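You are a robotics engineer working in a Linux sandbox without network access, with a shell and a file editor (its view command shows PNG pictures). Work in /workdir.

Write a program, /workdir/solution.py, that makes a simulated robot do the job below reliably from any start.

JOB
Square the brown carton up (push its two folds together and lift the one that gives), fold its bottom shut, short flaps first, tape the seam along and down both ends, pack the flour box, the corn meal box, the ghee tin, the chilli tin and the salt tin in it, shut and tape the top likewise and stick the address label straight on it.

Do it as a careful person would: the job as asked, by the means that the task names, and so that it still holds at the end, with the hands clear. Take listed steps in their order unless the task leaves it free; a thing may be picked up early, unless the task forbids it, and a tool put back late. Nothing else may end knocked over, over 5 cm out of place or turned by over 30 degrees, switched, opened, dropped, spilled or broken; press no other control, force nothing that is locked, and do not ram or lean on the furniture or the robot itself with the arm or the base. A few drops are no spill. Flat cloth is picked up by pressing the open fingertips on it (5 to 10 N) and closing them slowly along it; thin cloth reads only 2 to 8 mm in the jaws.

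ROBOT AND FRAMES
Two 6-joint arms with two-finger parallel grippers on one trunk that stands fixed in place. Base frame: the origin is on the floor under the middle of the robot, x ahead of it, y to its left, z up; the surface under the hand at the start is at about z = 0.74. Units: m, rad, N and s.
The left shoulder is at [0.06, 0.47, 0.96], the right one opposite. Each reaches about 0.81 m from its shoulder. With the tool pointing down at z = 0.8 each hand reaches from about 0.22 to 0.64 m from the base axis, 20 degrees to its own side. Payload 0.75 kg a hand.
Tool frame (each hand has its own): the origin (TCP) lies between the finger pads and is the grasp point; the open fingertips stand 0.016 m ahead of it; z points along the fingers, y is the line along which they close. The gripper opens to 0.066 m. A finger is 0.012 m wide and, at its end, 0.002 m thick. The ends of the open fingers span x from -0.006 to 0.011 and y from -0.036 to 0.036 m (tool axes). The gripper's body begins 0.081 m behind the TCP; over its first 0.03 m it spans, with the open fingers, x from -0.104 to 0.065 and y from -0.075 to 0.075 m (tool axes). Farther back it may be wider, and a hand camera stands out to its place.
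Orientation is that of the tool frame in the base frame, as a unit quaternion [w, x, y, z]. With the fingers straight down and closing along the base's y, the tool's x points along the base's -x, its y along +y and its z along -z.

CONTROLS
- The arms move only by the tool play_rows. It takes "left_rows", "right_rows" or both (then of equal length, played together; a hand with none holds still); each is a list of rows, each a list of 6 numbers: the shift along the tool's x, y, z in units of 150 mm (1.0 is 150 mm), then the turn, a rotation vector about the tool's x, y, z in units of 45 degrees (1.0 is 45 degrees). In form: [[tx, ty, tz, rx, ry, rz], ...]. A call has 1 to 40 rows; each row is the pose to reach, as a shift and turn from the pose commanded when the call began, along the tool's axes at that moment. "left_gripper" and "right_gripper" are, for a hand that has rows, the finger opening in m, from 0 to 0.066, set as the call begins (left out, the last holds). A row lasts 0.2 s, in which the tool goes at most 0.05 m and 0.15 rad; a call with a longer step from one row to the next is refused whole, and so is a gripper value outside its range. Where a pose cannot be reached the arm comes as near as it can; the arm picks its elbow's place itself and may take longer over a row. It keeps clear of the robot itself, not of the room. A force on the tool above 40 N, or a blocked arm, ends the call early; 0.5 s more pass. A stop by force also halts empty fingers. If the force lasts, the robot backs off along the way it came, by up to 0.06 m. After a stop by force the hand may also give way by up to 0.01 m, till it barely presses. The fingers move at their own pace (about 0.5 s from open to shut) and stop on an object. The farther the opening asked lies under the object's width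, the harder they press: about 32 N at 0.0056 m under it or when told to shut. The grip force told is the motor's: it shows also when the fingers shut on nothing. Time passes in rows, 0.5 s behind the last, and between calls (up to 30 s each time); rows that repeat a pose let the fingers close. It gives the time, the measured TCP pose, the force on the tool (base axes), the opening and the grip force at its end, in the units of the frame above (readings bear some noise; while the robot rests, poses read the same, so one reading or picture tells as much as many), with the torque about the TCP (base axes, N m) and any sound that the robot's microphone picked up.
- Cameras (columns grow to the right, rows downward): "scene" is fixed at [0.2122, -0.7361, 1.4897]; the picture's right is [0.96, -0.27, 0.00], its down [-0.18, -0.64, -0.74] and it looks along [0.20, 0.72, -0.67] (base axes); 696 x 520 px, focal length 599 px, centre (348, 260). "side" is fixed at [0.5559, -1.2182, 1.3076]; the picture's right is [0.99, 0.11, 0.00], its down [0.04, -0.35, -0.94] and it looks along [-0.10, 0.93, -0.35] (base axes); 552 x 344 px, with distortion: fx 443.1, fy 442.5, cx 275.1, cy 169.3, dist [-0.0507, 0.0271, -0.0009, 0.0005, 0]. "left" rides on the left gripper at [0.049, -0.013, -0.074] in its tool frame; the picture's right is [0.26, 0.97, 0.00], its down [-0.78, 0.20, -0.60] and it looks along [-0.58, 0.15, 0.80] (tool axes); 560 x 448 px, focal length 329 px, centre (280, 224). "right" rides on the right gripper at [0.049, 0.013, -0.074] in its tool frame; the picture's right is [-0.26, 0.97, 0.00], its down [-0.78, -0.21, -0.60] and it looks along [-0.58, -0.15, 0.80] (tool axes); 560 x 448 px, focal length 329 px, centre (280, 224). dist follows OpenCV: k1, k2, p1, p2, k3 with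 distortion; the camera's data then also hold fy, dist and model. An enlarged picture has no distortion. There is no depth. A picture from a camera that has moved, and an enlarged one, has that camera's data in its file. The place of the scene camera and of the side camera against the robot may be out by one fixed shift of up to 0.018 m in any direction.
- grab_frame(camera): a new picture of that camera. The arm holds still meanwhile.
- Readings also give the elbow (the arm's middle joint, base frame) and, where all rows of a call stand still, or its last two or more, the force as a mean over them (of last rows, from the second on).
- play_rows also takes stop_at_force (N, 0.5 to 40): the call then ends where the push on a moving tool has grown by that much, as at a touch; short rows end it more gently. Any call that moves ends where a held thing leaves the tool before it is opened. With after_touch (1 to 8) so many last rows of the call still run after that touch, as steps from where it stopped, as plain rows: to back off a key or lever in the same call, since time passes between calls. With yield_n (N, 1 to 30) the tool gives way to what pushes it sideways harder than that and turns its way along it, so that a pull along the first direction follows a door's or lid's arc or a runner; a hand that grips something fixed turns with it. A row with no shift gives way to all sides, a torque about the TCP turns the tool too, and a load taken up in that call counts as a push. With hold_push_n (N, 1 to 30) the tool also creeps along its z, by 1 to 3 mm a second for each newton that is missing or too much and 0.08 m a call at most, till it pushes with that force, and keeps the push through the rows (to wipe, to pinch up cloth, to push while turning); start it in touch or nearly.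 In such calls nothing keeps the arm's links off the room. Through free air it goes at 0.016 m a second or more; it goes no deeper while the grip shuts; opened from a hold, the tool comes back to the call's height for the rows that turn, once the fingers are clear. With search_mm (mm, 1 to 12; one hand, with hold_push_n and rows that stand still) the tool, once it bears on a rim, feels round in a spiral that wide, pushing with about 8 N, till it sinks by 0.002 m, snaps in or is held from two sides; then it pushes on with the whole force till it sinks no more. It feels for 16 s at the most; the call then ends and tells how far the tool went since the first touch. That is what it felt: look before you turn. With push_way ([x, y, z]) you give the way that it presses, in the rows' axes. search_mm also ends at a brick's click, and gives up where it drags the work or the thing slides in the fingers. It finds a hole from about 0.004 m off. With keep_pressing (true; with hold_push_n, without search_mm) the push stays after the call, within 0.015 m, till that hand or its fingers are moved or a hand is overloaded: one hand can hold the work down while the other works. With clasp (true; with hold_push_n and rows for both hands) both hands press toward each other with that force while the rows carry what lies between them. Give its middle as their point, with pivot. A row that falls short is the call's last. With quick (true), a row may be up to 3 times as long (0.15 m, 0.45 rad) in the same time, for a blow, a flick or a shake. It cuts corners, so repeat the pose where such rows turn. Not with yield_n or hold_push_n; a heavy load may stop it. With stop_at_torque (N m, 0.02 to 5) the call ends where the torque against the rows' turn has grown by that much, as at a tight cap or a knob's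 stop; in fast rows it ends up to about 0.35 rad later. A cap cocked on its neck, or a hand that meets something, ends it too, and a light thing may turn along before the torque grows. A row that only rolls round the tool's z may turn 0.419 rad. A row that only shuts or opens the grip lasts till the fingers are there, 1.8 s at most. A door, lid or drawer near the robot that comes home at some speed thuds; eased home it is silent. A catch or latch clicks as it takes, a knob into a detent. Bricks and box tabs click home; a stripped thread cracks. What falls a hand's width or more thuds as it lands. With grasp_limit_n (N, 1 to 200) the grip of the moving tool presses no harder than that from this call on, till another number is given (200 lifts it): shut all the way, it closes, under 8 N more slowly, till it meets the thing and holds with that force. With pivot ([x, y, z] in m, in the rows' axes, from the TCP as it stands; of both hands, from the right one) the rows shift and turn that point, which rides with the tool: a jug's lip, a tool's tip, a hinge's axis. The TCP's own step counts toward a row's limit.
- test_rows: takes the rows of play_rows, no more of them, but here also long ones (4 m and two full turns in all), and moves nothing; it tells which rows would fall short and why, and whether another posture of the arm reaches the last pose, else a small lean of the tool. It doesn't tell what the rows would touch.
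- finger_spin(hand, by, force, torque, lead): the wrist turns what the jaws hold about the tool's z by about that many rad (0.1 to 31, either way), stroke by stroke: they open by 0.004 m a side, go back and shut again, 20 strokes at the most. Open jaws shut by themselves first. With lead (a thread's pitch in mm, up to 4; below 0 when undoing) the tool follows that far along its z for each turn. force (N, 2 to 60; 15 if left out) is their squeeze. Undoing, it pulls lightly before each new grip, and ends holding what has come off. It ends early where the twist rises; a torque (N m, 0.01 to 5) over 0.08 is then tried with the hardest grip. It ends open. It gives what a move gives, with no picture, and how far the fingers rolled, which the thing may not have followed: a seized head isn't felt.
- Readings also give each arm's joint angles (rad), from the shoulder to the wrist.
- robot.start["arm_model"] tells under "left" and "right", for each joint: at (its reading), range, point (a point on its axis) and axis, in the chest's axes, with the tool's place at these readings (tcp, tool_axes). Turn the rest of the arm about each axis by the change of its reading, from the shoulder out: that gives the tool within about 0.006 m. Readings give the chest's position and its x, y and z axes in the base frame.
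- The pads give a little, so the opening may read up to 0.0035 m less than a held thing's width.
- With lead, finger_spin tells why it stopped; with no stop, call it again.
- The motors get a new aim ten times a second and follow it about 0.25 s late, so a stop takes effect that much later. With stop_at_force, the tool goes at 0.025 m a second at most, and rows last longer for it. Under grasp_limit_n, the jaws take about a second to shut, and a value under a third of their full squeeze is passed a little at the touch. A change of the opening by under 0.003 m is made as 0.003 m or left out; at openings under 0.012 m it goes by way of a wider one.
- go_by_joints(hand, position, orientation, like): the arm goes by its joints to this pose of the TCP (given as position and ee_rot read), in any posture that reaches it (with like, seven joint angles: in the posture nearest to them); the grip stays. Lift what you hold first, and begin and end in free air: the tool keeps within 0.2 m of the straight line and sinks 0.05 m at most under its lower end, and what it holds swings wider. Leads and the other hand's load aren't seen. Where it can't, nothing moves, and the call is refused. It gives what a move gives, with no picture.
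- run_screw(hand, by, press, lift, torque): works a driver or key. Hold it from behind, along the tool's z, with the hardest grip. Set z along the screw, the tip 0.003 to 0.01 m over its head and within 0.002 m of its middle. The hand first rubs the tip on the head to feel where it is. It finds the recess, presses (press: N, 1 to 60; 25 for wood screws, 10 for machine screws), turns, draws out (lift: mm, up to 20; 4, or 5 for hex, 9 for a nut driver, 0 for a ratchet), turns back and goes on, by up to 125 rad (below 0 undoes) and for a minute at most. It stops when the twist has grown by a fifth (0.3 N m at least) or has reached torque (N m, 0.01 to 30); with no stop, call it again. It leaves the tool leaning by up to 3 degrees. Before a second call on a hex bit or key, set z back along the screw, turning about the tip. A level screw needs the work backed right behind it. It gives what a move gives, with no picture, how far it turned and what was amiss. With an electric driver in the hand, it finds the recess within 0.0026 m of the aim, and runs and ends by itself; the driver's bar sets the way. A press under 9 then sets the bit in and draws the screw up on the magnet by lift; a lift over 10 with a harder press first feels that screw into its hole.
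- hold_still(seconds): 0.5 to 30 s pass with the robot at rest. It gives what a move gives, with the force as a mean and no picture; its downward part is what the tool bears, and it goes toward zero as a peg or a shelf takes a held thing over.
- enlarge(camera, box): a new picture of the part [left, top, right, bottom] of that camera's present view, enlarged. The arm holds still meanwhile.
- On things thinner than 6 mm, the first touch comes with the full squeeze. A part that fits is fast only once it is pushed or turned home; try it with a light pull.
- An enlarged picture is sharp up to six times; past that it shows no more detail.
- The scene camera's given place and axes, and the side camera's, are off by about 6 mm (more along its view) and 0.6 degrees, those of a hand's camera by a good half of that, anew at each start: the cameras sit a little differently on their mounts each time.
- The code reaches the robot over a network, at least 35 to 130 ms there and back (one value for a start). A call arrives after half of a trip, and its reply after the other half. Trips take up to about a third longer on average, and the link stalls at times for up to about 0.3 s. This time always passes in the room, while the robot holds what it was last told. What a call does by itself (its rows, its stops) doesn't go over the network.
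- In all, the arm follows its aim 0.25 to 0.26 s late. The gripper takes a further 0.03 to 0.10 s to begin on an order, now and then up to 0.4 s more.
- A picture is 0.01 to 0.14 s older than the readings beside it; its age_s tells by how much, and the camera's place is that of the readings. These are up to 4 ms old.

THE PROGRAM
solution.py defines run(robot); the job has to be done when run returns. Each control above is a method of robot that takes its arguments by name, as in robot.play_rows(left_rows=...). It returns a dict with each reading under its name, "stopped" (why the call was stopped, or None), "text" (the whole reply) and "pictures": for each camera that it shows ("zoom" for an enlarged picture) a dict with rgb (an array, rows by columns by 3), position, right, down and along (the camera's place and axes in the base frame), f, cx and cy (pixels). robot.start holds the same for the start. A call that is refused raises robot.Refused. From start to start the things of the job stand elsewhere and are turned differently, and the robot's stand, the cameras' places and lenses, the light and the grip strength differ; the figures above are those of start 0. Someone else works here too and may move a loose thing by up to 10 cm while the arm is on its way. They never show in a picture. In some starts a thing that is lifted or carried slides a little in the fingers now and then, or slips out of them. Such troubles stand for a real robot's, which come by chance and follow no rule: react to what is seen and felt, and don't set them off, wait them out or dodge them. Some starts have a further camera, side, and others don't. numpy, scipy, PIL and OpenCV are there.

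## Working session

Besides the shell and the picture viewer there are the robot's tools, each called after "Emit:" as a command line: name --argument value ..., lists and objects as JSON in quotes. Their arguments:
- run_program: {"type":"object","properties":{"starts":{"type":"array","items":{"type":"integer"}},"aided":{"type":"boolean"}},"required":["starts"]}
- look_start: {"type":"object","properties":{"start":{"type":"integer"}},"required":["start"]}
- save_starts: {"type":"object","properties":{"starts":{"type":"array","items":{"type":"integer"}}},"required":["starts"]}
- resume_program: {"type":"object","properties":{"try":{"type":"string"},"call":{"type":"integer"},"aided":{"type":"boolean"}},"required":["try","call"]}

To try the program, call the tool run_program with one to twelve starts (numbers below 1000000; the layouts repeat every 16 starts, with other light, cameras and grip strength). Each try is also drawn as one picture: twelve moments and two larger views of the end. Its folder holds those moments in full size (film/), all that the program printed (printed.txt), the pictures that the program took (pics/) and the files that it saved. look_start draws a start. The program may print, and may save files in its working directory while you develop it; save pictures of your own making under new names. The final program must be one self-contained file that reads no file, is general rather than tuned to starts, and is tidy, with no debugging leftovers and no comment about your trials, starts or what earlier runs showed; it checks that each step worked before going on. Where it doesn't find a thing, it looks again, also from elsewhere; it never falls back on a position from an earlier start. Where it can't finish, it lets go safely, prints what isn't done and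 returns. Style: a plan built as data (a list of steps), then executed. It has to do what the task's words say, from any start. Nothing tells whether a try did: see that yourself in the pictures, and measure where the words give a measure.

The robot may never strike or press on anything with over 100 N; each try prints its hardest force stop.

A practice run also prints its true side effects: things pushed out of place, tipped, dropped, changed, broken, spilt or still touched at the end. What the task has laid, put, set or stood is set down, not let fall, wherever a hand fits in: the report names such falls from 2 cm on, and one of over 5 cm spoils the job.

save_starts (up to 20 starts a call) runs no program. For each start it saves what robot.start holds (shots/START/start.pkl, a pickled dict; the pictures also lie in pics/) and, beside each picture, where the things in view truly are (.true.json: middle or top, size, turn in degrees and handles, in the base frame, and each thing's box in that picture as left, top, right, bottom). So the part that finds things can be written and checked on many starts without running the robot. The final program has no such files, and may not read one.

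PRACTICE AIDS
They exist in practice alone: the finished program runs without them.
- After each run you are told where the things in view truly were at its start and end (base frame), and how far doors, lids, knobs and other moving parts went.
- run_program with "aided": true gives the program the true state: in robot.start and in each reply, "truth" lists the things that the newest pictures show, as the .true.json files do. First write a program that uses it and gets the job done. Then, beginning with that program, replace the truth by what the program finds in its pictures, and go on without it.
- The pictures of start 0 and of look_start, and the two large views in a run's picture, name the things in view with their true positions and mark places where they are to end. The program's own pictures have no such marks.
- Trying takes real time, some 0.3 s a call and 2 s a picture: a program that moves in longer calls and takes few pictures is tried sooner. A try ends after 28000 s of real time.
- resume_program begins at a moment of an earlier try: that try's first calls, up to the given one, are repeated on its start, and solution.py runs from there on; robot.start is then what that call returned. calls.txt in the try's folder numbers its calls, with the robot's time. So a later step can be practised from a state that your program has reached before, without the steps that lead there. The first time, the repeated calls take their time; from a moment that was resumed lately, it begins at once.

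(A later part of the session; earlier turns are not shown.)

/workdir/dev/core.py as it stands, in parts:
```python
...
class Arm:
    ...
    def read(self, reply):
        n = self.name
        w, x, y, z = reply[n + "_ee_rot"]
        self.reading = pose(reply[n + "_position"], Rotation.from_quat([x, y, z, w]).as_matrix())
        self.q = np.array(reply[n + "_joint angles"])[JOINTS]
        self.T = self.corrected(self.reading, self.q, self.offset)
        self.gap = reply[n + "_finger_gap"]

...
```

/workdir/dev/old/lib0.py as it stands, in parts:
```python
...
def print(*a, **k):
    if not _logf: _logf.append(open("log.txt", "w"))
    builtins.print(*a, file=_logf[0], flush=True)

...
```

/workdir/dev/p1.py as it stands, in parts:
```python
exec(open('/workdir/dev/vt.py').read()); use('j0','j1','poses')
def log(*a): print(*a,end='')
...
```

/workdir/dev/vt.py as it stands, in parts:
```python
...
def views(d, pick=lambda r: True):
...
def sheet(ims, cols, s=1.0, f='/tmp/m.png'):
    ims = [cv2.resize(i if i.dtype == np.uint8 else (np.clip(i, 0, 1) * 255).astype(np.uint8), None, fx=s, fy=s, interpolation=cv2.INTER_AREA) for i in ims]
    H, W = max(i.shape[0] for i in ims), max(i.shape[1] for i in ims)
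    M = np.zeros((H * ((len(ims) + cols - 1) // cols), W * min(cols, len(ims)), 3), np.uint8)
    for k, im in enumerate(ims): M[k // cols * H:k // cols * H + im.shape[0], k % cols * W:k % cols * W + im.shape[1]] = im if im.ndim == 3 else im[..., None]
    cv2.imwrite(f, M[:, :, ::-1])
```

```bash
cd /workdir/dev; cat core.py
```

```text
import collections
import contextlib
import copy
import itertools
import math

import cv2
import numpy as np
from scipy.ndimage import map_coordinates
from scipy.spatial.transform import Rotation

rad, deg = math.radians, math.degrees
X, Y, UP = np.eye(3)
TABLE = 0.74
TIP = 0.016


class Trouble(Exception):
    """A step did not work and cannot be mended."""


# ---------------------------------------------------------------- geometry

def unit(v):
    v = np.asarray(v, float)
    return v / np.linalg.norm(v)


def heading(angle):
    return np.array([math.cos(angle), math.sin(angle), 0.0])


def wrap(angle, period=2 * math.pi):
    return (angle + period / 2) % period - period / 2


def rotm(axis, angle):
    x, y, z = unit(axis)
    K = np.array([[0, -z, y], [z, 0, -x], [-y, x, 0]])
    return np.eye(3) + math.sin(angle) * K + (1 - math.cos(angle)) * K @ K


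def rotvec(R):
    return Rotation.from_matrix(R).as_rotvec()


def pose(p, R=None):
    T = np.eye(4)
    T[:3, 3] = p
    if R is not None:
        T[:3, :3] = R
    return T


def level(p, yaw):
    return pose(p, rotm(UP, yaw))


def inv(T):
    return pose(-T[:3, :3].T @ T[:3, 3], T[:3, :3].T)


def at(T, p):
    return np.asarray(p, float) @ T[:3, :3].T + T[:3, 3]


def axes(z, y=None, x=None):
    """The rotation with this z axis whose y (or x) axis lies nearest to the one given."""
    z = unit(z)
    if y is not None:
        y = unit(np.asarray(y, float) - z * np.dot(y, z))
        return np.column_stack([np.cross(y, z), y, z])
    x = unit(np.asarray(x, float) - z * np.dot(x, z))
    return np.column_stack([x, np.cross(z, x), z])


def slant(degrees, toward):
    """The direction that leans so far from straight down toward a level one."""
    return -UP * math.cos(rad(degrees)) + np.asarray(toward) * math.sin(rad(degrees))


def tip(p, R):
    """The tool pose whose fingertips stand at p."""
    return pose(np.asarray(p, float) - TIP * R[:, 2], R)


def shifted(T, d):
    return pose(T[:3, 3] + np.asarray(d, float), T[:3, :3])


def backed(T, d):
    return shifted(T, -d * T[:3, 2])


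def swung(T, point, axis, angle):
    R = rotm(axis, angle)
    return pose(point + R @ (T[:3, 3] - point), R @ T[:3, :3])


def blend(A, B, s):
    turn = Rotation.from_rotvec(s * rotvec(A[:3, :3].T @ B[:3, :3])).as_matrix()
    return pose(A[:3, 3] + s * (B[:3, 3] - A[:3, 3]), A[:3, :3] @ turn)


def carried(T, A, B):
    """T, shifted and turned on the spot as much as it takes from A to B."""
    return pose(T[:3, 3] + B[:3, 3] - A[:3, 3], B[:3, :3] @ A[:3, :3].T @ T[:3, :3])


def twist(v):
    return pose(v[3:], Rotation.from_rotvec(v[:3]).as_matrix())


def yaw_of(T):
    return math.atan2(T[1, 0], T[0, 0])


def apart(A, B):
    return np.linalg.norm(A[:3, 3] - B[:3, 3]), np.linalg.norm(rotvec(A[:3, :3].T @ B[:3, :3]))


def camera_pose(picture):
    return pose(picture["position"], np.column_stack([picture[k] for k in ("right", "down", "along")]))


# ---------------------------------------------------------------- the arms

REACH, FULL_REACH = 0.585, 0.599
JOINTS = [0, 1, 3, 4, 5, 6]
STIFFNESS = np.array([65.0, 300, 300, 30, 80, 13])
HAND = np.array([[0, 0.036, TIP], [0, -0.036, TIP], [0, 0.075, -0.078], [0, -0.075, -0.078], [0.066, 0, -0.075],
                 [-0.11, 0, -0.10], [-0.11, 0, -0.145], [0.04, 0, -0.2], [-0.04, 0, -0.2]])


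class Arm:
    """One arm: its kinematics, its readings, where it is meant to be (aim) and what it was told (cmd)."""

    def __init__(self, name, start):
        model, chest = start["arm_model"][name], np.array(start["chest position"])
        self.name = name
        self.side = 1 if name == "left" else -1
        self.zero = np.array(model["at"])[JOINTS]
        self.limits = np.array(model["range"])[JOINTS]
        self.points = np.array(model["point"])[JOINTS] + chest
        self.axes = np.array([unit(model["axis"][i]) for i in JOINTS])
        R = np.array(model["tool_axes"]).T
        self.home = pose(np.array(model["tcp"]) + chest, axes(R[:, 2], y=R[:, 1]))
        self.shoulder = self.points[1]
        self.offset, self.lens = np.zeros(6), np.zeros(6)
        self.park = pose([0.33, 0.33 * self.side, 1.03], axes(-UP, y=Y))
        self.hold(None)
        self.read(start)
        self.rebase()
        self.mount = inv(self.reading) @ camera_pose(start["pictures"][name])

    def read(self, reply):
        n = self.name
        w, x, y, z = reply[n + "_ee_rot"]
        self.reading = pose(reply[n + "_position"], Rotation.from_quat([x, y, z, w]).as_matrix())
        self.q = np.array(reply[n + "_joint angles"])[JOINTS]
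        self.T = self.corrected(self.reading, self.q, self.offset)
        self.gap = reply[n + "_finger_gap"]

    def corrected(self, T, q, offset):
        """Where the tool is when it reads T at the joint readings q, if these are out by offset."""
        return carried(T, self.fk(q - self.offset)[0], self.fk(q - self.offset + offset)[0])

    def calibrate(self, offset, lens):
        """Take over by how much the joints' readings and the place of the hand's camera are out."""
        self.aim = carried(self.aim, self.fk(self.q_aim)[0], self.fk(self.q_aim - self.offset + offset)[0])
        self.offset, self.lens = offset, lens
        self.T = self.corrected(self.reading, self.q, offset)

    def hold(self, weight, middle=(0, 0, 0), contact=(0, 0, TIP)):
        """Note what the hand carries: its weight (N), its middle and the point that it pushes with (tool frame)."""
        self.burden, self.contact = (weight or 0.0, np.array(middle, float)), np.array(contact, float)

    def rebase(self):
        """Begin anew from where the arm is, as the robot does after a stop."""
        self.aim, self.cmd = self.T, self.reading
        self.q_aim = self.ik(self.T, self.q)[0]
        self.slack, self.push, self.trim = np.zeros(6), np.zeros(3), np.zeros(3)

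    @property
    def tips(self):
        return at(self.T, [0, 0, TIP])

    @property
    def lag(self):
        """How far the fingertips are short of their aim."""
        return at(self.aim, [0, 0, TIP]) - self.tips

    def fk(self, q):
        R, t = np.eye(3), np.zeros(3)
        points, lines = np.empty((6, 3)), np.empty((6, 3))
        for i in range(6):
            points[i], lines[i] = R @ self.points[i] + t, R @ self.axes[i]
            R = R @ rotm(self.axes[i], q[i] + self.offset[i] - self.zero[i])
            t = points[i] - R @ self.points[i]
        return pose(t, R) @ self.home, points, lines

    def ik(self, T, q, rounds=40):
        q = np.array(q, float)
        for _ in range(rounds):
            F, points, lines = self.fk(q)
            e = np.r_[T[:3, 3] - F[:3, 3], 0.2 * rotvec(T[:3, :3] @ F[:3, :3].T)]
            if np.linalg.norm(e) < 1e-4:
                break
            J = np.vstack([np.cross(lines, F[:3, 3] - points).T, 0.2 * lines.T])
            d = J.T @ np.linalg.solve(J @ J.T + 1e-4 * np.eye(6), e)
            q = np.clip(q + d * min(1, 0.4 / np.abs(d).max()), self.limits[:, 0], self.limits[:, 1])
        return q, np.linalg.norm(e)

    def postures(self, T):
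        """The joint angles, elbow up, that reach T."""
        found = []
        for roll in (-2.2, -0.7, 0.7, 2.2):
            for bend in (-1.0, 1.0):
                for spin in (-1.6, 1.6):
                    q, miss = self.ik(T, [0.6, 0.3, 1.5, roll, bend, spin], 25)
                    if miss < 3e-4 and all(np.abs(q - other).max() > 0.1 for other in found):
                        found.append(q)
        return found

    def room(self, q, poses):
        """How far (rad) the joints stay from their limits and from a stretched wrist along poses; -1 if out of reach."""
        least, T = 1.0, self.fk(q)[0]
        for goal in poses:
            d, a = apart(T, goal)
            n = max(1, math.ceil(max(d / 0.04, a / 0.15)))
            for i in range(n):
                nxt, miss = self.ik(blend(T, goal, (i + 1) / n), q, 12)
                if miss > 3e-4 or np.abs(nxt - q).max() > 0.7:
                    return -1.0
                q = nxt
                least = min(least, (q - self.limits[:, 0]).min(), (self.limits[:, 1] - q).min(), abs(q[4]))
            T = goal
        return least

    def route(self, q_goal):
        """Joint angles by which the wrist turns evenly to q_goal while no part of the hand sinks on the way."""
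        ends = self.aim, self.fk(q_goal)[0]
        lowest = [at(T, HAND)[:, 2].min() for T in ends]
        n = math.ceil(max(apart(*ends)[0] / 0.035, np.abs(q_goal - self.q_aim).max() / 0.1, 1))
        way = []
        for s in np.arange(1, n) / n:
            q = self.q_aim + s * (q_goal - self.q_aim)
            for _ in range(8):
                F, points, lines = self.fk(q)
                e = blend(*ends, s)[:3, 3] - F[:3, 3]
                e[2] = lowest[0] + s * (lowest[1] - lowest[0]) - at(F, HAND)[:, 2].min()
                J = np.cross(lines[:3], F[:3, 3] - points[:3]).T
                q[:3] += np.clip(J.T @ np.linalg.solve(J @ J.T + 2e-3 * np.eye(3), e), -0.2, 0.2)
                q[2] = np.clip(q[2], 0.6, 2.8)
            way.append(q)
        return way + [q_goal]

    def span(self, T):
        """How far the wrist is from the shoulder with the tool at T."""
        return np.linalg.norm(at(T, [0, 0, -0.2]) - self.shoulder)

    def drawn_in(self, T, reach=FULL_REACH):
        """T, shifted level toward the shoulder as far as it takes to bring the wrist within reach."""
        d = at(T, [0, 0, -0.2]) - self.shoulder
        beyond = np.linalg.norm(d[:2]) - math.sqrt(max(reach ** 2 - d[2] ** 2, 0))
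        return shifted(T, -beyond * unit(d * [1, 1, 0])) if beyond > 0 else T

    def gaze(self, eye, target, down=-UP):
        """The tool pose that puts the hand's camera at eye, with target in its picture above the fingers."""
        return pose(eye, axes(np.asarray(target) - eye, y=down) @ rotm(X, -0.2)) @ inv(self.mount)

    def give(self, way):
        """How far (m) the fingertips yield along way for each newton along it."""
        F, points, lines = self.fk(self.q_aim)
        return float(((np.cross(lines, at(F, self.contact) - points) @ way) ** 2 / STIFFNESS).sum())

    def advance(self, T, push):
        """Aim at T with this push at the fingertips; returns the pose to command, which leads by the joints' give."""
        q, _ = self.ik(shifted(T, self.trim), self.q_aim)
        F, points, lines = self.fk(q)
        lever = np.cross(lines[1], points[4] - points[1])[2]
        low = np.array([-0.003, min(0.068 * lever, -0.008), -0.016, -0.003, -0.004, -0.004])
        high = np.array([0.003, 0.010 * lever, 0.0, 0.003, 0.004, 0.004])
        give = np.cross(lines, at(F, self.contact) - points) / STIFFNESS[:, None]
        sag = np.cross(lines, at(F, self.burden[1]) - points)[:, 2] * self.burden[0] / STIFFNESS
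        self.slack = np.clip(self.slack + 3 * (q - self.q_aim) + 4 * give @ (push - self.push), low, high)
        self.aim, self.q_aim, self.push = T, q, push
        return carried(shifted(T, self.trim), F, self.fk(q - self.offset + self.slack + sag + give @ push)[0])


class Bot:
    """Moves both arms through absolute poses."""

    def __init__(self, robot):
        self.robot = robot
        self.last, self.sounds = robot.start, ""
        self.L, self.R = Arm("left", robot.start), Arm("right", robot.start)
        self.arms = (self.L, self.R)

    def took(self, reply):
        self.last = reply
        self.sounds += str(reply.get("heard") or "") + " "
        for arm in self.arms:
            arm.read(reply)
        return reply

    def listen(self):
        """What has been heard since the last time."""
        sounds, self.sounds = self.sounds, ""
        return sounds

    def tell(self, arm, T, q):
        """Command the pose T outright, in the posture q."""
        x, y, z, w = Rotation.from_matrix(T[:3, :3]).as_quat()
        like = np.insert(q, 2, 0.0).tolist()
        try:
            self.took(self.robot.go_by_joints(hand=arm.name, position=T[:3, 3].tolist(), orientation=[w, x, y, z], like=like))
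        except self.robot.Refused:
            log("      REFUSED", sys.exc_info()[1])  #D
            return False
        arm.cmd = T
        return not self.last["stopped"]

    def anchor(self, arm):
        """Make the arm's command the one that keeps it where it is, after it has fallen short."""
        log("      ANCHOR", arm.name, mm(arm.lag))  #D
        slack = arm.slack
        arm.rebase()
        arm.slack = slack
        arm.cmd = arm.advance(arm.aim, arm.push)
        self.tell(arm, arm.cmd, arm.q)

    def change_posture(self, arm, q_goal):
        """Go to q_goal by rows, but by the joints where the wrist passes through its stretched position."""
        log("      route", arm.name, arm.q_aim.round(2), q_goal.round(2)) if VERBOSE else 0  #D
        way, side = arm.route(q_goal), np.sign(arm.q_aim[4])
        before = [q for q in way if q[4] * side > 0.25 or q_goal[4] * side > 0]
        after = [q for q in way[len(before):] if q[4] * side < -0.25] or way[len(before):][-1:]
        if before and self.move({arm: [arm.fk(q)[0] for q in before]}, step=0.04, turn=0.14):
            return
        if after:
            arm.q_aim = after[0]
            if not self.tell(arm, arm.advance(arm.fk(after[0])[0], arm.push), after[0]):
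                return self.anchor(arm)
            self.move({arm: [arm.fk(q)[0] for q in after]}, step=0.04, turn=0.14)

    def ready(self, arm, poses):
        """Take the arm through free air to the first of poses, in a posture from which it can follow the others."""
        arm.trim, poses = np.zeros(3), [arm.drawn_in(T) for T in poses]
        for attempt in range(3):
            if attempt and arm.tips[2] < TABLE + 0.2:
                self.move({arm: shifted(arm.aim, 0.06 * UP)})
            if arm.room(arm.q_aim, poses) > 0.15:
                self.move({arm: poses[0]}, step=0.04, turn=0.13)
            else:
                scored = [(min(arm.room(q, poses), 0.3) - 0.03 * np.abs(q - arm.q).sum(), tuple(q)) for q in arm.postures(poses[0])]
                if not scored or max(scored)[0] < -0.5:
                    break
                self.change_posture(arm, np.array(max(scored)[1]))
            if apart(arm.T, arm.aim)[0] > 0.025:
                self.anchor(arm)
            arm.q_aim = arm.ik(arm.aim, arm.q)[0]
            if apart(arm.aim, poses[0])[0] < 0.001 and arm.room(arm.q_aim, poses) > 0:
                return
        raise Trouble(f"the {arm.name} arm cannot reach its work")

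    def settle(self, *arms):
        """Make up, in the moves that follow, for how far these hands rest from their aims in free air."""
        for arm in arms:
            arm.trim = np.clip(arm.trim + arm.lag, -0.02, 0.02)

    def move(self, ways, grips=None, pushes=None, step=0.03, turn=0.11, rest=0, **options):
        """Take each arm in ways through its poses, together. Returns why it was stopped, or None."""
        grips, pushes = grips or {}, pushes or {}
        ways = {arm: [arm.drawn_in(T) for T in np.reshape(w, (-1, 4, 4))] for arm, w in ways.items()}
        for arm in list(grips) + list(pushes):
            ways.setdefault(arm, [arm.aim])
        legs = max(len(w) for w in ways.values())
        ways = {arm: [arm.aim] + w + [w[-1]] * (legs - len(w)) for arm, w in ways.items()}
        aims = {arm: [] for arm in ways}
        for i in range(legs):
            spans = [apart(w[i], w[i + 1]) for w in ways.values()]
            n = max(1, *(math.ceil(max(d / step, a / turn)) for d, a in spans))
            for arm, w in ways.items():
                aims[arm] += [blend(w[i], w[i + 1], (j + 1) / n) for j in range(n)]
        cmds = {}
        for arm, poses in aims.items():
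            first, last = arm.push, np.asarray(pushes.get(arm, np.zeros(3)), float)
            cmds[arm] = [arm.cmd] + [arm.advance(T, first + (last - first) * (j + 1) / len(poses)) for j, T in enumerate(poses)]
        rows = {arm: [] for arm in ways}
        for i in range(len(next(iter(aims.values())))):
            spans = [apart(c[i], c[i + 1]) for c in cmds.values()]
            n = max(1, *(math.ceil(max(d / min(0.048, step + 0.008), a / 0.145)) for d, a in spans))
            for arm, c in cmds.items():
                rows[arm] += [blend(c[i], c[i + 1], (j + 1) / n) for j in range(n)]
        for arm in rows:
            rows[arm] += rows[arm][-1:] * rest
        for i in range(0, len(next(iter(rows.values()))), 40):
            call = dict(options)
            for arm, poses in rows.items():
                steps = [inv(arm.cmd) @ T for T in poses[i:i + 40]]
                call[arm.name + "_rows"] = [np.r_[D[:3, 3] / 0.15, rotvec(D[:3, :3]) / (math.pi / 4)].tolist() for D in steps]
                arm.cmd = poses[i:i + 40][-1]
                if i == 0 and arm in grips:
                    call[arm.name + "_gripper"] = float(grips[arm])
            stopped = self.took(self.robot.play_rows(**call))["stopped"]
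            if stopped or "out of reach" in self.last["text"]:
                for arm in rows:
                    (Arm.rebase if stopped else self.anchor)(arm)
                return stopped or "out of reach"
        return None
```

```bash
cd /workdir/dev; ./lg 100_start8 200 | sed -n '/== 7/,/== 8/p;/== 13/,$p' | grep -v '^     Bb\|Traceback\|File "\|~~~\|raise \|carry_out'; ls /workdir/runs/101_start0 /workdir/runs/101_start0/film; ls /workdir/runs | tail -30
```

```text
== 7 tape the bottom (call 164, 365 s, view 34)
      watch [359,9] 154.3 0.95 138
   spot tape gun [510,-179] off [4,4] 0.8
      track tape gun [0,-1] -0.2 0.88 136 view 35
    at gun R[-2,-2,-2] g=54.6
      force [-9.2, -7.3, 8.4]
    shut R[-3,-3,-2] g=22.0
   gun in hand: handle off [-4,-4,-2] roller off [-4,-4,-2] turn [-0.   0.2  0. ] gap 22
   gun in hand: handle off [2,-4,-2] roller off [2,-3,-6] turn [1.6 0.9 0.2] gap 22
      watch [359,9] 154.3 0.97 159
    pressed L[2,0,-1] g=35.7 Bb=90 C[324,-63,866] y-26 t90 Fb=90 L=89 Lb=90 Rb=90
   box off by [0,4] 0.3
   gun in hand: handle off [2,3,2] roller off [3,4,1] turn [0.2 0.5 0.3] gap 22
      (-0.1216, -0.055, -4) [-118,-1,-52] 22 true [-122,-9,-54] axis [ 0.04  1.   -0.02] phi -4 box [-2,4] -0.3
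      (-0.1216, -0.055, -4) [-95,-3,-49] 24 true [-123,-1,-58] axis [-0.08  1.    0.02] phi 1 box [-2,4] -0.3
      heard rip 408.2
      (-0.1216, -0.04, -4) [-93,-9,-29] 24 true [-123,3,-37] axis [-0.17  0.98  0.03] phi 1 box [-2,4] -0.3
      heard rip 409.6
      (-0.1216, -0.01, -4) [-93,-8,0] 24 true [-125,1,-8] axis [-0.14  0.99  0.04] phi 2 box [-2,4] -0.3
      (-0.122, -0.002, 2) [-88,-10,12] 23 true [-117,3,7] axis [-0.15  0.99  0.05] phi 6 box [-2,4] -0.3
      (-0.118, 0.022, 15) [-112,-5,28] 22 true [-118,-3,24] axis [-0.02  1.    0.  ] phi 15 box [-2,4] -0.3
      (-0.095, 0.016, 16) [-88,0,16] 22 true [-94,1,12] axis [-0.02  1.    0.02] phi 16 box [-2,4] -0.3
      heard rip 416.4
      (-0.045, 0.016, 12) [-50,5,16] 22 true [-57,7,13] axis [-0.01  1.    0.03] phi 13 box [-2,4] -0.3
    beside L[-1,-2,-4] g=50.2 Bb=90 C[325,-63,866] y-26 t90 Fb=90 L=89 Lb=91 Rb=91
   box off by [-1,3] 0.3
      heard rip, rip, rip, rip, rip 432.6
      (0.1, 0.016, 32) [100,6,14] 22 true [95,6,12] axis [-0.    1.    0.04] phi 32 box [-2,3] -0.3
      (0.128, 0.01, 52) [134,-2,2] 22 true [130,2,-1] axis [-0.09  1.    0.02] phi 50 box [-2,3] -0.3
      (0.128, -0.004, 58) [123,-9,-2] 22 true [122,-4,-10] axis [-0.17  0.99  0.  ] phi 55 box [-2,3] -0.3
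      heard rip 438.6
      (0.122, 0, 58) [107,-12,5] 24 true [118,5,-15] axis [ 0.01  1.   -0.09] phi 51 box [-2,3] -0.3
      heard rip 440.6
      (0.122, -0.045, 58) [105,-13,-36] 24 true [120,4,-60] axis [ 0.01  1.   -0.09] phi 50 box [-2,3] -0.3
      (0.14, -0.04, 58) [139,0,-36] 23 true [146,19,-53] axis [-0.03  1.   -0.07] phi 52 box [-2,3] -0.3
      heard snap 446.1
    away R[-2,0,-6] g=22.9 Bb=90 C[325,-63,866] y-26 t90 Fb=90 L=89 Lb=91 Rb=91
   gun in hand: handle off [4,-2,2] roller off [-1,-20,17] turn [10.2 -7.3 -5.2] gap 23
    gun down R[-1,-2,-1] g=22.0
   gun in hand: handle off [3,-4,-1] roller off [3,-3,-2] turn [-0.   0.2  0.1] gap 22
   spot tape gun [510,-180] off [-3,2] 0.6
   measure [358,10] [154.5  85.8  85.8  89.9  89.9   0.7] 0.89 298 views 37
   box off by [-1,4] 0.5
   taped? True [np.float64(1.0), np.float64(1.0)] 1.0 [86. 86. 90. 90.]
== 8 turn the box over (call 215, 476 s, view 39)
== 13 tape the top (call 501, 1030 s, view 88)
    clasp L[2,3,-3] g=66.0 R[4,2,3] g=65.4 Bb=90 Bt=45 C[333,-20,792] y138 t90 Fb=90 Ft=47 Lt=87 Rb=90 Rt=87
    over L[-2,0,-2] g=66.0 R[2,-3,0] g=65.4 Bb=90 Bt=45 C[330,-27,792] y143 t90 Fb=90 Ft=47 Lb=90 Lt=87 Rt=87
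    down L[-1,-1,-2] g=66.0 R[0,-2,0] g=65.4 Bb=90 Bt=45 C[329,-31,792] y145 t90 Fb=90 Ft=47 Lb=90 Lt=87 Rt=87
   measure [370,34] [144.7  44.3  45.9  89.9  89.9  -0.6] 0.94 356 views 88
   box off by [-1,3] -0.3
     Bt=45 C[327,-32,792] y145 t90 Ft=47 L=89 Lt=87 Rb=90 Rt=87
      watch [370,34] 144.7 0.88 182
   spot tape gun [517,-178] off [4,4] 0.5
      track tape gun [0,-1] -0.1 0.88 140 view 91
    at gun R[-1,-1,-2] g=54.2
      force [-8.9, -5.4, 6.5]
    shut R[-3,-2,-2] g=22.0
   gun in hand: handle off [-4,-4,-2] roller off [-4,-4,-3] turn [-0.1  0.4  0.1] gap 22
   gun in hand: handle off [2,-4,-2] roller off [2,-3,-5] turn [0.1 1.1 0.3] gap 22
      watch [370,34] 144.8 0.95 168
    pressed L[-1,-3,0] g=34.7 Bt=90 C[327,-32,792] y145 t90 Ft=90 Lt=90 Rb=90 Rt=90
   box off by [-1,3] -0.3
     Bt=90 C[327,-32,792] y145 t90 Ft=90 Lt=90 Rb=90 Rt=90
   gun in hand: handle off [2,4,2] roller off [3,7,1] turn [-1.1  0.4  0.7] gap 22
      (-0.1216, -0.055, -4) [-118,1,-58] 22 true [-122,7,-61] axis [-0.1   0.99 -0.  ] phi -4 box [-2,2] 0.3
      heard rip 1106.7
      (-0.1216, -0.055, -4) [-96,-1,-56] 23 true [-123,3,-65] axis [-0.03  1.    0.02] phi 1 box [-2,2] 0.3
      heard rip, snap, rip 1107.9
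      (-0.1216, -0.04, -4) [-94,-2,-41] 24 true [-123,9,-49] axis [-0.13  0.99  0.03] phi 1 box [-2,2] 0.3
      heard rip 1109.3
      (-0.1216, -0.01, -4) [-93,-2,-11] 24 true [-122,6,-20] axis [-0.08  1.    0.03] phi 1 box [-2,2] 0.3
      (-0.122, -0.002, 2) [-95,-4,-1] 23 true [-122,11,-7] axis [-0.14  0.99  0.05] phi 6 box [-2,2] 0.3
      heard rip 1112.8
      (-0.118, 0.022, 15) [-109,-2,22] 22 true [-117,1,19] axis [-0.02  1.    0.  ] phi 15 box [-2,2] 0.3
      (-0.095, 0.016, 16) [-89,0,16] 22 true [-96,2,12] axis [0.01 1.   0.  ] phi 17 box [-2,2] 0.3
      heard rip 1116.0
      (-0.045, 0.016, 12) [-51,5,16] 22 true [-59,7,12] axis [-0.01  1.    0.02] phi 14 box [-2,2] 0.3
    beside L[0,-3,-4] g=50.5 Bb=90 Bt=90 C[327,-32,792] y145 t90 Ft=90 Lt=90 Rt=90
   box off by [-1,3] -0.3
      heard rip, rip, rip, rip, rip 1131.8
      (0.1, 0.016, 32) [99,4,12] 22 true [86,4,13] axis [-0.01  1.    0.04] phi 35 box [-2,2] 0.3
      (0.128, 0.01, 52) [134,1,-4] 22 true [128,1,-4] axis [-0.1   0.99  0.02] phi 50 box [-2,2] 0.3
      STOPPED stopped in row 3 (right hand): the force on the tool passed its limit at 40 N (the readings are from after the 1136.3
    step.act(job)
    tape(job, LOW)
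    roll_on(job, top, DOWN_THE_NEAR_END)
<run_path>.Trouble: the tape gun was stopped on its way

/workdir/runs/101_start0:
calls.txt
film
film.png
log.txt
pics
printed.txt
solution.py
states.pkl
views.pkl

/workdir/runs/101_start0/film:
00_0s.png
01_39s.png
02_59s.png
03_86s.png
04_124s.png
05_161s.png
06_192s.png
07_241s.png
08_309s.png
09_391s.png
10_469s.png
11_571s.png
086_start3
087_start3
088_start1
088_start12
088_start14
088_start15
089_start8
090_start8
091_start8
092_start8
093_start8
094_start8
095_start8
096_start8
097_start8
098_start8
099_start3
099_start8
100_start0
100_start13
100_start3
100_start8
101_start0
101_start11
101_start12
101_start13
101_start14
101_start2
101_start6
101_start7
```

```bash
cd /workdir/dev; cat dbg.py; cat vt.py; cat mont.py
```

```text
# ---------------------------------------------------------------- development aids
import sys, builtins, traceback, pickle, json, time, glob
np.set_printoptions(precision=3, suppress=True, linewidth=200)
VERBOSE = False
_logf, TRUTH, COUNT, JOB = [], {}, [0], []
def log(*a, **k):
    if not _logf: _logf.append(open("log.txt", "w"))
    builtins.print(*a, file=_logf[0], flush=True, **k)
def mm(v):
    return str(np.round(np.asarray(v) * 1000).astype(int).tolist()).replace(", ", ",")
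def true(name):
    return TRUTH.get(name, (0, None))[1]
def fresh():
    return {n: t for n, (c, t) in TRUTH.items() if c == COUNT[0]}
def state(tag=""):
    out = []
    for n, t in fresh().items():
        if n == "brown carton": out.append(f"C{mm(t['centre'])} y{t['yaw']:.0f} t{t['tilt']}")
        elif "carton" in n and "now" in t:
            w = n.split()[2:]
            if w[0] in ("back", "right") and w[1] == "wall": continue
            out.append((w[0][0].upper() + ("" if w[1] == "wall" else w[1][0])) + f"={t['now']:.0f}")
    log("   ", tag, " ".join(sorted(out)))
def brief(tag="", arms="LR", st=True):
    job = JOB[0]
    s = str(tag)
    for a in [getattr(job, c) for c in arms]:
        s += f" {a.name[0].upper()} lag={mm(a.lag)} g={a.gap*1000:.1f}"
    state(s) if st else log("   ", s)
def check_flat(job):
    c = true("brown carton")
    if c: log("   flat off by", mm(job.box[:2, 3] - (np.array(c["centre"]) + 0.075 * heading(rad(c["yaw"])))[:2]), round(deg(wrap(yaw_of(job.box) - rad(c["yaw"]))), 1))
def true_box():
    cs, ys = [], []
    for n, t in fresh().items():
        if "carton" in n and "flap" in n and abs(t["axis"][2]) < 0.3:
            p, a = np.array(t["pivot"]), unit(t["axis"]); short = "left" in n or "right" in n
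            inward = np.cross(a, UP if p[2] > (0.79 if JOB[0].upright else 0.866) else -UP)
            cs.append(p + (0.105 if short else 0.075) * inward)
            if not short: ys.append(math.atan2(a[1], a[0]))
    if "brown carton" in fresh(): ys = [rad(true("brown carton")["yaw"])]
    return level([*np.mean(cs, 0)[:2], TABLE], ys[0]) if cs and ys else None
FIXED = {}
def snap(cam, p=None, r=0.2):
    robot = JOB[0].robot
    if p is None: return robot.grab_frame(camera=cam)
    if cam not in FIXED: FIXED[cam] = robot.start.get("pictures", {}).get(cam) or robot.grab_frame(camera=cam)["pictures"][cam]
    P = FIXED[cam]; d = np.asarray(p) - P["position"]; z = d @ P["along"]
    u = P["cx"] + P["f"] * (d @ P["right"]) / z, P["cy"] + P["f"] * (d @ P["down"]) / z; k = P["f"] * r / z
    H, W = P["rgb"].shape[:2]
    robot.enlarge(camera=cam, box=[int(v) for v in (max(0, u[0] - k * W / H), max(0, u[1] - k), min(W, u[0] + k * W / H), min(H, u[1] + k))])
def both(p, r=0.2):
    snap("scene", p, r); snap("side", p, r)
class Proxy:
    def __init__(s, robot):
        s.r, s.start, s.Refused = robot, robot.start, robot.Refused; s.note(robot.start)
    def note(s, r):
        for t in r.get("truth") or []: TRUTH[t["name"]] = (COUNT[0], t)
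        if r.get("heard"): log("      heard", r["heard"], r.get("clock"))
        if r.get("stopped"): log("      STOPPED", r["stopped"][:110], r.get("clock"))
        for k in r:
            if k not in ("stopped", "text", "clock", "truth", "pictures", "chest position", "chest axes", "arm_model", "heard", "taken") and not k.startswith(("left_", "right_", "stop")) and "joints allow" not in k and "times" not in k:
                log("      NOTE", k, str(r[k])[:150])
    def __getattr__(s, name):
        def call(**k):
            r = getattr(s.r, name)(**k); COUNT[0] += 1; s.note(r); return r
        return call
def run(robot):
    first, stop = globals().get("FIRST", 0), globals().get("STOP", 99)
    proxy = Proxy(robot)
    if globals().get("RESUME"):
        f = open(glob.glob(f"/workdir/runs/{RESUME}*/states.pkl")[0], "rb"); S = []
        while True:
            try: S.append(pickle.load(f))
            except EOFError: break
        first, clock, COUNT[0], arms, d, old = min(S, key=lambda s: abs(s[1] - robot.start["clock"]))
        log("resumed at step", first, clock, robot.start["clock"])
        for n, v in old.items(): TRUTH.setdefault(n, v)
        job = Job.__new__(Job); job.sounds, job.packed, job.gun_home, job.flaps, job.has_gun = "", set(), None, None, False; job.__dict__.update(d); job.robot = proxy
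        job.L, job.R = job.arms = tuple(Arm.__new__(Arm) for _ in arms)
        for a, v in zip(job.arms, arms): a.__dict__.update(v)
        job.took(robot.start)
    else:
        job = Job(proxy)
    JOB.append(job)
    if "dry_hook" in globals(): robot.bot = job; dry_hook(job); first = FIRST
    out, shots = open("states.pkl", "wb"), open("views.pkl", "wb")
    pickle.dump([a.__dict__ for a in job.arms], shots); nview = [0]
    plain = Job.view
    def view(s, arm):
        v = plain(s, arm)
        pickle.dump(dict(n=nview[0], step=now[0], arm=arm.name, rgb=cv2.imencode(".png", v.rgb)[1].tobytes(), f=v.f, centre=v.centre, reading=v.reading, q=v.q, mount=v.mount, gap=arm.gap,
                         offset=arm.offset, lens=arm.lens, truth={n: t for n, (c, t) in TRUTH.items()}, fresh=list(fresh())), shots); shots.flush()
        v.n = nview[0]; nview[0] += 1
        return v
    Job.view = view; now = [0]
    try:
        for i, step in enumerate(PLAN + [Step("park", Job.park, lambda job: True, 1)]):
            if i < first: continue
            pickle.dump((i, job.last["clock"], COUNT[0], [a.__dict__ for a in job.arms], {k: v for k, v in job.__dict__.items() if k not in ("robot", "L", "R", "arms", "last", "views")}, TRUTH), out); out.flush()
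            log(f"== {i} {step.name} (call {COUNT[0]}, {job.last['clock']:.0f} s, view {nview[0]})"); now[0] = i
            if i > stop: break
            if "views" not in job.__dict__ and job.flaps is not None: job.views = [job.view(a) for a in job.arms]
            carry_out(job, step)
        if "after" in globals(): after(job)
    except Exception:
        log(traceback.format_exc()[-900:]); builtins.print("EXC", [f.name for f in traceback.extract_tb(sys.exc_info()[2])][1:], sys.exc_info()[1])
def check_spot(job, name):
    t = true({"tape gun": "red tape gun", "label": "address label"}.get(name, name)); F = job.spots[name]
    if t: log("   spot", name, mm(F[:2, 3]), "off", mm(F[:2, 3] - t["centre"][:2]), "" if "tin" in name else round(deg(wrap(yaw_of(F) - rad(t["yaw"]) - (name != "tape gun") * math.pi / 2, math.pi)), 1))
def check_box(job):
    B = true_box()
    if B is not None: log("   box off by", mm(job.box[:2, 3] - B[:2, 3]), round(deg(wrap(yaw_of(job.box) - yaw_of(B), math.pi)), 1))
    state()
def true_gun(G):
    t = fresh().get("red tape gun")
    if not t: return None
    c, h = np.array(t["centre"]), np.array(t["handles"][0]); d = unit(c - h)
    ct = math.cos(rad(t["tilt"]))
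    best = min((abs(z[2] - ct) + 0.02 * np.linalg.norm(z - G[:3, 2]), tuple(z)) for z in (rotm(d, a) @ unit(G[:3, 2] - d * (d @ G[:3, 2])) for a in np.radians(np.arange(-20, 20, 0.25))))
    z = np.array(best[1]); x = rotm(z, -math.atan2(0.0167, 0.0937)) @ d
    return pose(c, axes(z, x=x))
def check_gun(job, H):
    if globals().get("GUNVIEWS"): job.view(job.R)
    G = job.R.T @ inv(H); T = true_gun(G)
    if T is not None: D = inv(G) @ T; log("   gun in hand: handle off", mm(at(D, [-0.04, -0.0167, 0]) - [-0.04, -0.0167, 0]), "roller off", mm(at(D, ROLLER) - ROLLER), "turn", np.degrees(rotvec(D[:3, :3])).round(1), "gap", mm(job.R.gap))
def check_roller(job, top, place):
    if globals().get("GUNVIEWS"): job.view(job.R)
    G = job.R.T @ inv(job.grip); T = true_gun(G); B = true_box(); x = ""
    if T is not None and B is not None:
        B = level(B[:3, 3], yaw_of(job.box) + wrap(yaw_of(B) - yaw_of(job.box), math.pi)); T = inv(B) @ T
        x = f"true {mm(at(T, ROLLER) - top * UP)} axis {np.round(T[:3, 2], 2)} phi {deg(math.atan2(-T[0, 0], -T[2, 0])):.0f} box {mm(at(inv(job.box), B[:3, 3])[:2])} {deg(yaw_of(inv(job.box) @ B)):.1f}"
    log("     ", place[:3], mm(at(inv(job.box) @ G, ROLLER) - top * UP), mm(job.R.gap), x)
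def check_label(job, tag):
    t = fresh().get("address label"); B = true_box()
    if t: log("   label", tag, mm(at(inv(job.box), t["centre"])), round(deg(wrap(rad(t["yaw"] + 90) - yaw_of(job.box), math.pi)), 1), "tilt", t["tilt"], t["foot_top_z"], "in hand", mm(at(inv(job.R.T), t["centre"])), "lag", mm(job.R.lag), "gap", job.R.gap)
import pickle, glob, json, sys, time
for f in ('core', 'vis'): exec(open(f'/workdir/dev/{f}.py').read())
def use(*fs):
    for f in fs: exec(open(f'/workdir/dev/{f}.py').read(), globals())
np.set_printoptions(precision=3, suppress=True, linewidth=200)
def mm(v): return str(np.round(np.asarray(v) * 1000).astype(int).tolist()).replace(', ', ',')
def log(*a, **k): pass
def runs(p): return sorted(glob.glob(f'/workdir/runs/{p}*'), key=lambda d: (d.split('_')[0], int(d.split('start')[1])))
def views(d, pick=lambda r: True):
    if '/' not in d: d = runs(d)[0]
    f = open(d + '/views.pkl', 'rb'); arms = {}
    for v in pickle.load(f):
        a = Arm.__new__(Arm); a.__dict__.update(v); arms[a.name] = a
    out = []
    while True:
        try: r = pickle.load(f)
        except EOFError: break
        if not pick(r): continue
        a = arms[r['arm']]; a.reading, a.q, a.offset, a.lens, a.gap = r['reading'], r['q'], r['offset'], r['lens'], r['gap']
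        a.T = a.corrected(a.reading, a.q, a.offset)
        C = r['reading'] @ r['mount']
        v = View(dict(rgb=cv2.imdecode(np.frombuffer(r['rgb'], np.uint8), 1), f=r['f'], cx=r['centre'][0], cy=r['centre'][1], position=C[:3, 3], right=C[:3, 0], down=C[:3, 1], along=C[:3, 2]), a)
        v.n, v.step, v.truth, v.fresh, v.T = r['n'], r['step'], r['truth'], r['fresh'], a.T; out.append(v)
    return out
def draw(view, solids, col=(0, 255, 0), im=None, k=1):
    im = cv2.resize(view.rgb, None, fx=k, fy=k, interpolation=cv2.INTER_CUBIC) if im is None else im
    u = view.pixels(np.concatenate(solids)); i, j, t, n = view.outline(solids, None, 3)
    for p in u[i] * (1 - t) + u[j] * t: cv2.circle(im, tuple(np.round(((p + 0.5) * k - 0.5) * 4).astype(int).tolist()), 2, col, -1, cv2.LINE_AA, 2)
    return im
def crop(view, im, p, r, size=200, k=1):
    u = (view.pixels(np.asarray(p)) + 0.5) * k - 0.5; s = size / (2 * k * r * view.f / np.linalg.norm(p - view.camera[:3, 3]))
    return cv2.warpAffine(im, np.array([[s, 0, size / 2 - s * u[0]], [0, s, size / 2 - s * u[1]]]), (size, size), flags=cv2.INTER_CUBIC)
def sheet(ims, cols, s=1.0, f='/tmp/m.png'):
    ims = [cv2.resize(i if i.dtype == np.uint8 else (np.clip(i, 0, 1) * 255).astype(np.uint8), None, fx=s, fy=s, interpolation=cv2.INTER_AREA) for i in ims]
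    H, W = max(i.shape[0] for i in ims), max(i.shape[1] for i in ims)
    M = np.zeros((H * ((len(ims) + cols - 1) // cols), W * min(cols, len(ims)), 3), np.uint8)
    for k, im in enumerate(ims): M[k // cols * H:k // cols * H + im.shape[0], k % cols * W:k % cols * W + im.shape[1]] = im if im.ndim == 3 else im[..., None]
    cv2.imwrite(f, M[:, :, ::-1])
#!/usr/bin/env python3
"""mont.py RUN [-c cols] [-s scale] ids...  -> /tmp/m.png ; ids are picture numbers or ranges a-b, or f (film)"""
import sys, glob, cv2, numpy as np, os
a = sys.argv[1:]
run = a.pop(0)
runs = sorted(glob.glob('/workdir/runs/*'))
d = runs[-1] if run == 'l' else runs[int(run)] if run.startswith('-') else glob.glob(f'/workdir/runs/{int(run):03d}_*')[0]
cols, s, out = 2, 1.0, '/tmp/m.png'
while a and a[0] in ('-c', '-s', '-o'):
    k, v = a.pop(0), a.pop(0)
    if k == '-c': cols = int(v)
    elif k == '-s': s = float(v)
    else: out = v
fs = []
for x in a or ['1-999']:
    if x == 'f': fs += sorted(glob.glob(d + '/film/*.png')); continue
    if not x[0].isdigit(): fs += sorted(glob.glob(d + '/' + x)); continue
    lo, hi = (x.split('-') + [x])[:2] if '-' in x else (x, x)
    for i in range(int(lo), int(hi) + 1):
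        fs += sorted(glob.glob(f'{d}/pics/{i:03d}_*.png'))
ims = []
for f in fs:
    im = cv2.imread(f)
    if s != 1: im = cv2.resize(im, None, fx=s, fy=s, interpolation=cv2.INTER_AREA)
    cv2.putText(im, os.path.basename(f)[:-4], (4, 16), 0, 0.55, (0, 255, 255), 2)
    ims.append(im)
H, W = max(i.shape[0] for i in ims), max(i.shape[1] for i in ims)
M = np.zeros((H * ((len(ims) + cols - 1) // cols), W * min(cols, len(ims)), 3), np.uint8)
for k, im in enumerate(ims):
    M[k // cols * H:k // cols * H + im.shape[0], k % cols * W:k % cols * W + im.shape[1]] = im
cv2.imwrite(out, M); print(d, len(ims), M.shape)
```

```bash
cd /workdir/dev; cat > /tmp/a.py <<'E'
exec(open('/workdir/dev/vt.py').read())
import sys
V = views('/workdir/runs/'+sys.argv[1], lambda r: r['step']==7 and r['arm']=='right')
print([v.n for v in V])
ims=[]
for v in V[int(sys.argv[2]):int(sys.argv[3])]:
    im=v.rgb.copy(); cv2.putText(im,str(v.n),(4,20),0,0.7,(255,255,0),2); ims.append(im)
sheet(ims,4,0.75)
E
python3 /tmp/a.py 101_start0 2 18
```

```text
[40, 41, 42, 43, 44, 46, 47, 48, 49, 50, 51, 52, 53, 54, 55, 56, 57, 58, 59, 60, 61, 62, 64]
```

View /tmp/m.png

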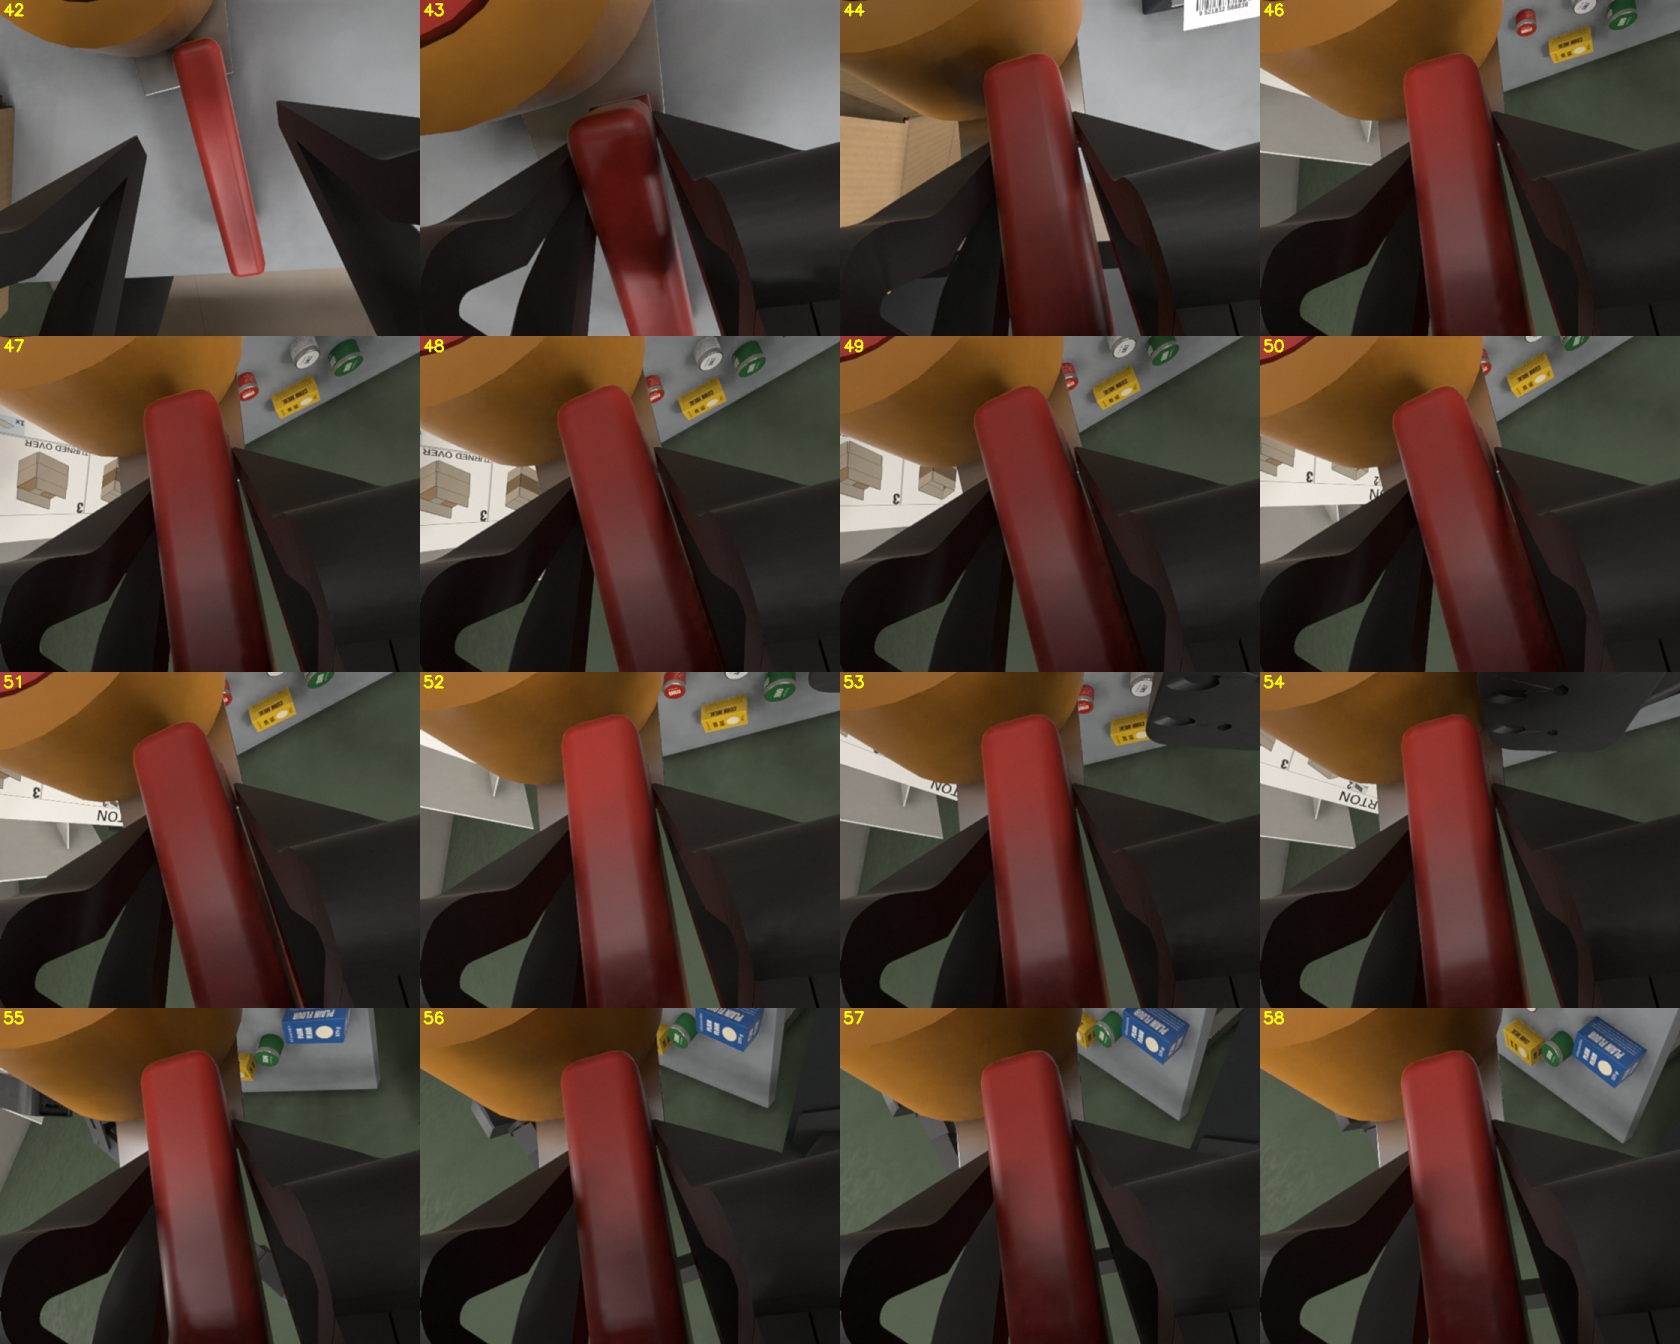

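```bash
cd /workdir/dev; cat > /tmp/a2.py <<'E'
exec(open('/workdir/dev/vt.py').read())
ims=[]
for s in (0,2,6,7,13,14):
    V = views('/workdir/runs/101_start%d'%s, lambda r: r['step']==7)
    for v in V[-2:]:
        im=v.rgb.copy(); cv2.putText(im,'%d: %d'%(s,v.n),(4,20),0,0.7,(255,255,0),2); ims.append(im)
sheet(ims,4,0.8)
E
python3 /tmp/a2.py; grep -v '^$' /workdir/runs/101_start0/printed.txt | tail -30 | cut -c1-400
```

```text
EXC ['carry_out'] it did not come out right
```

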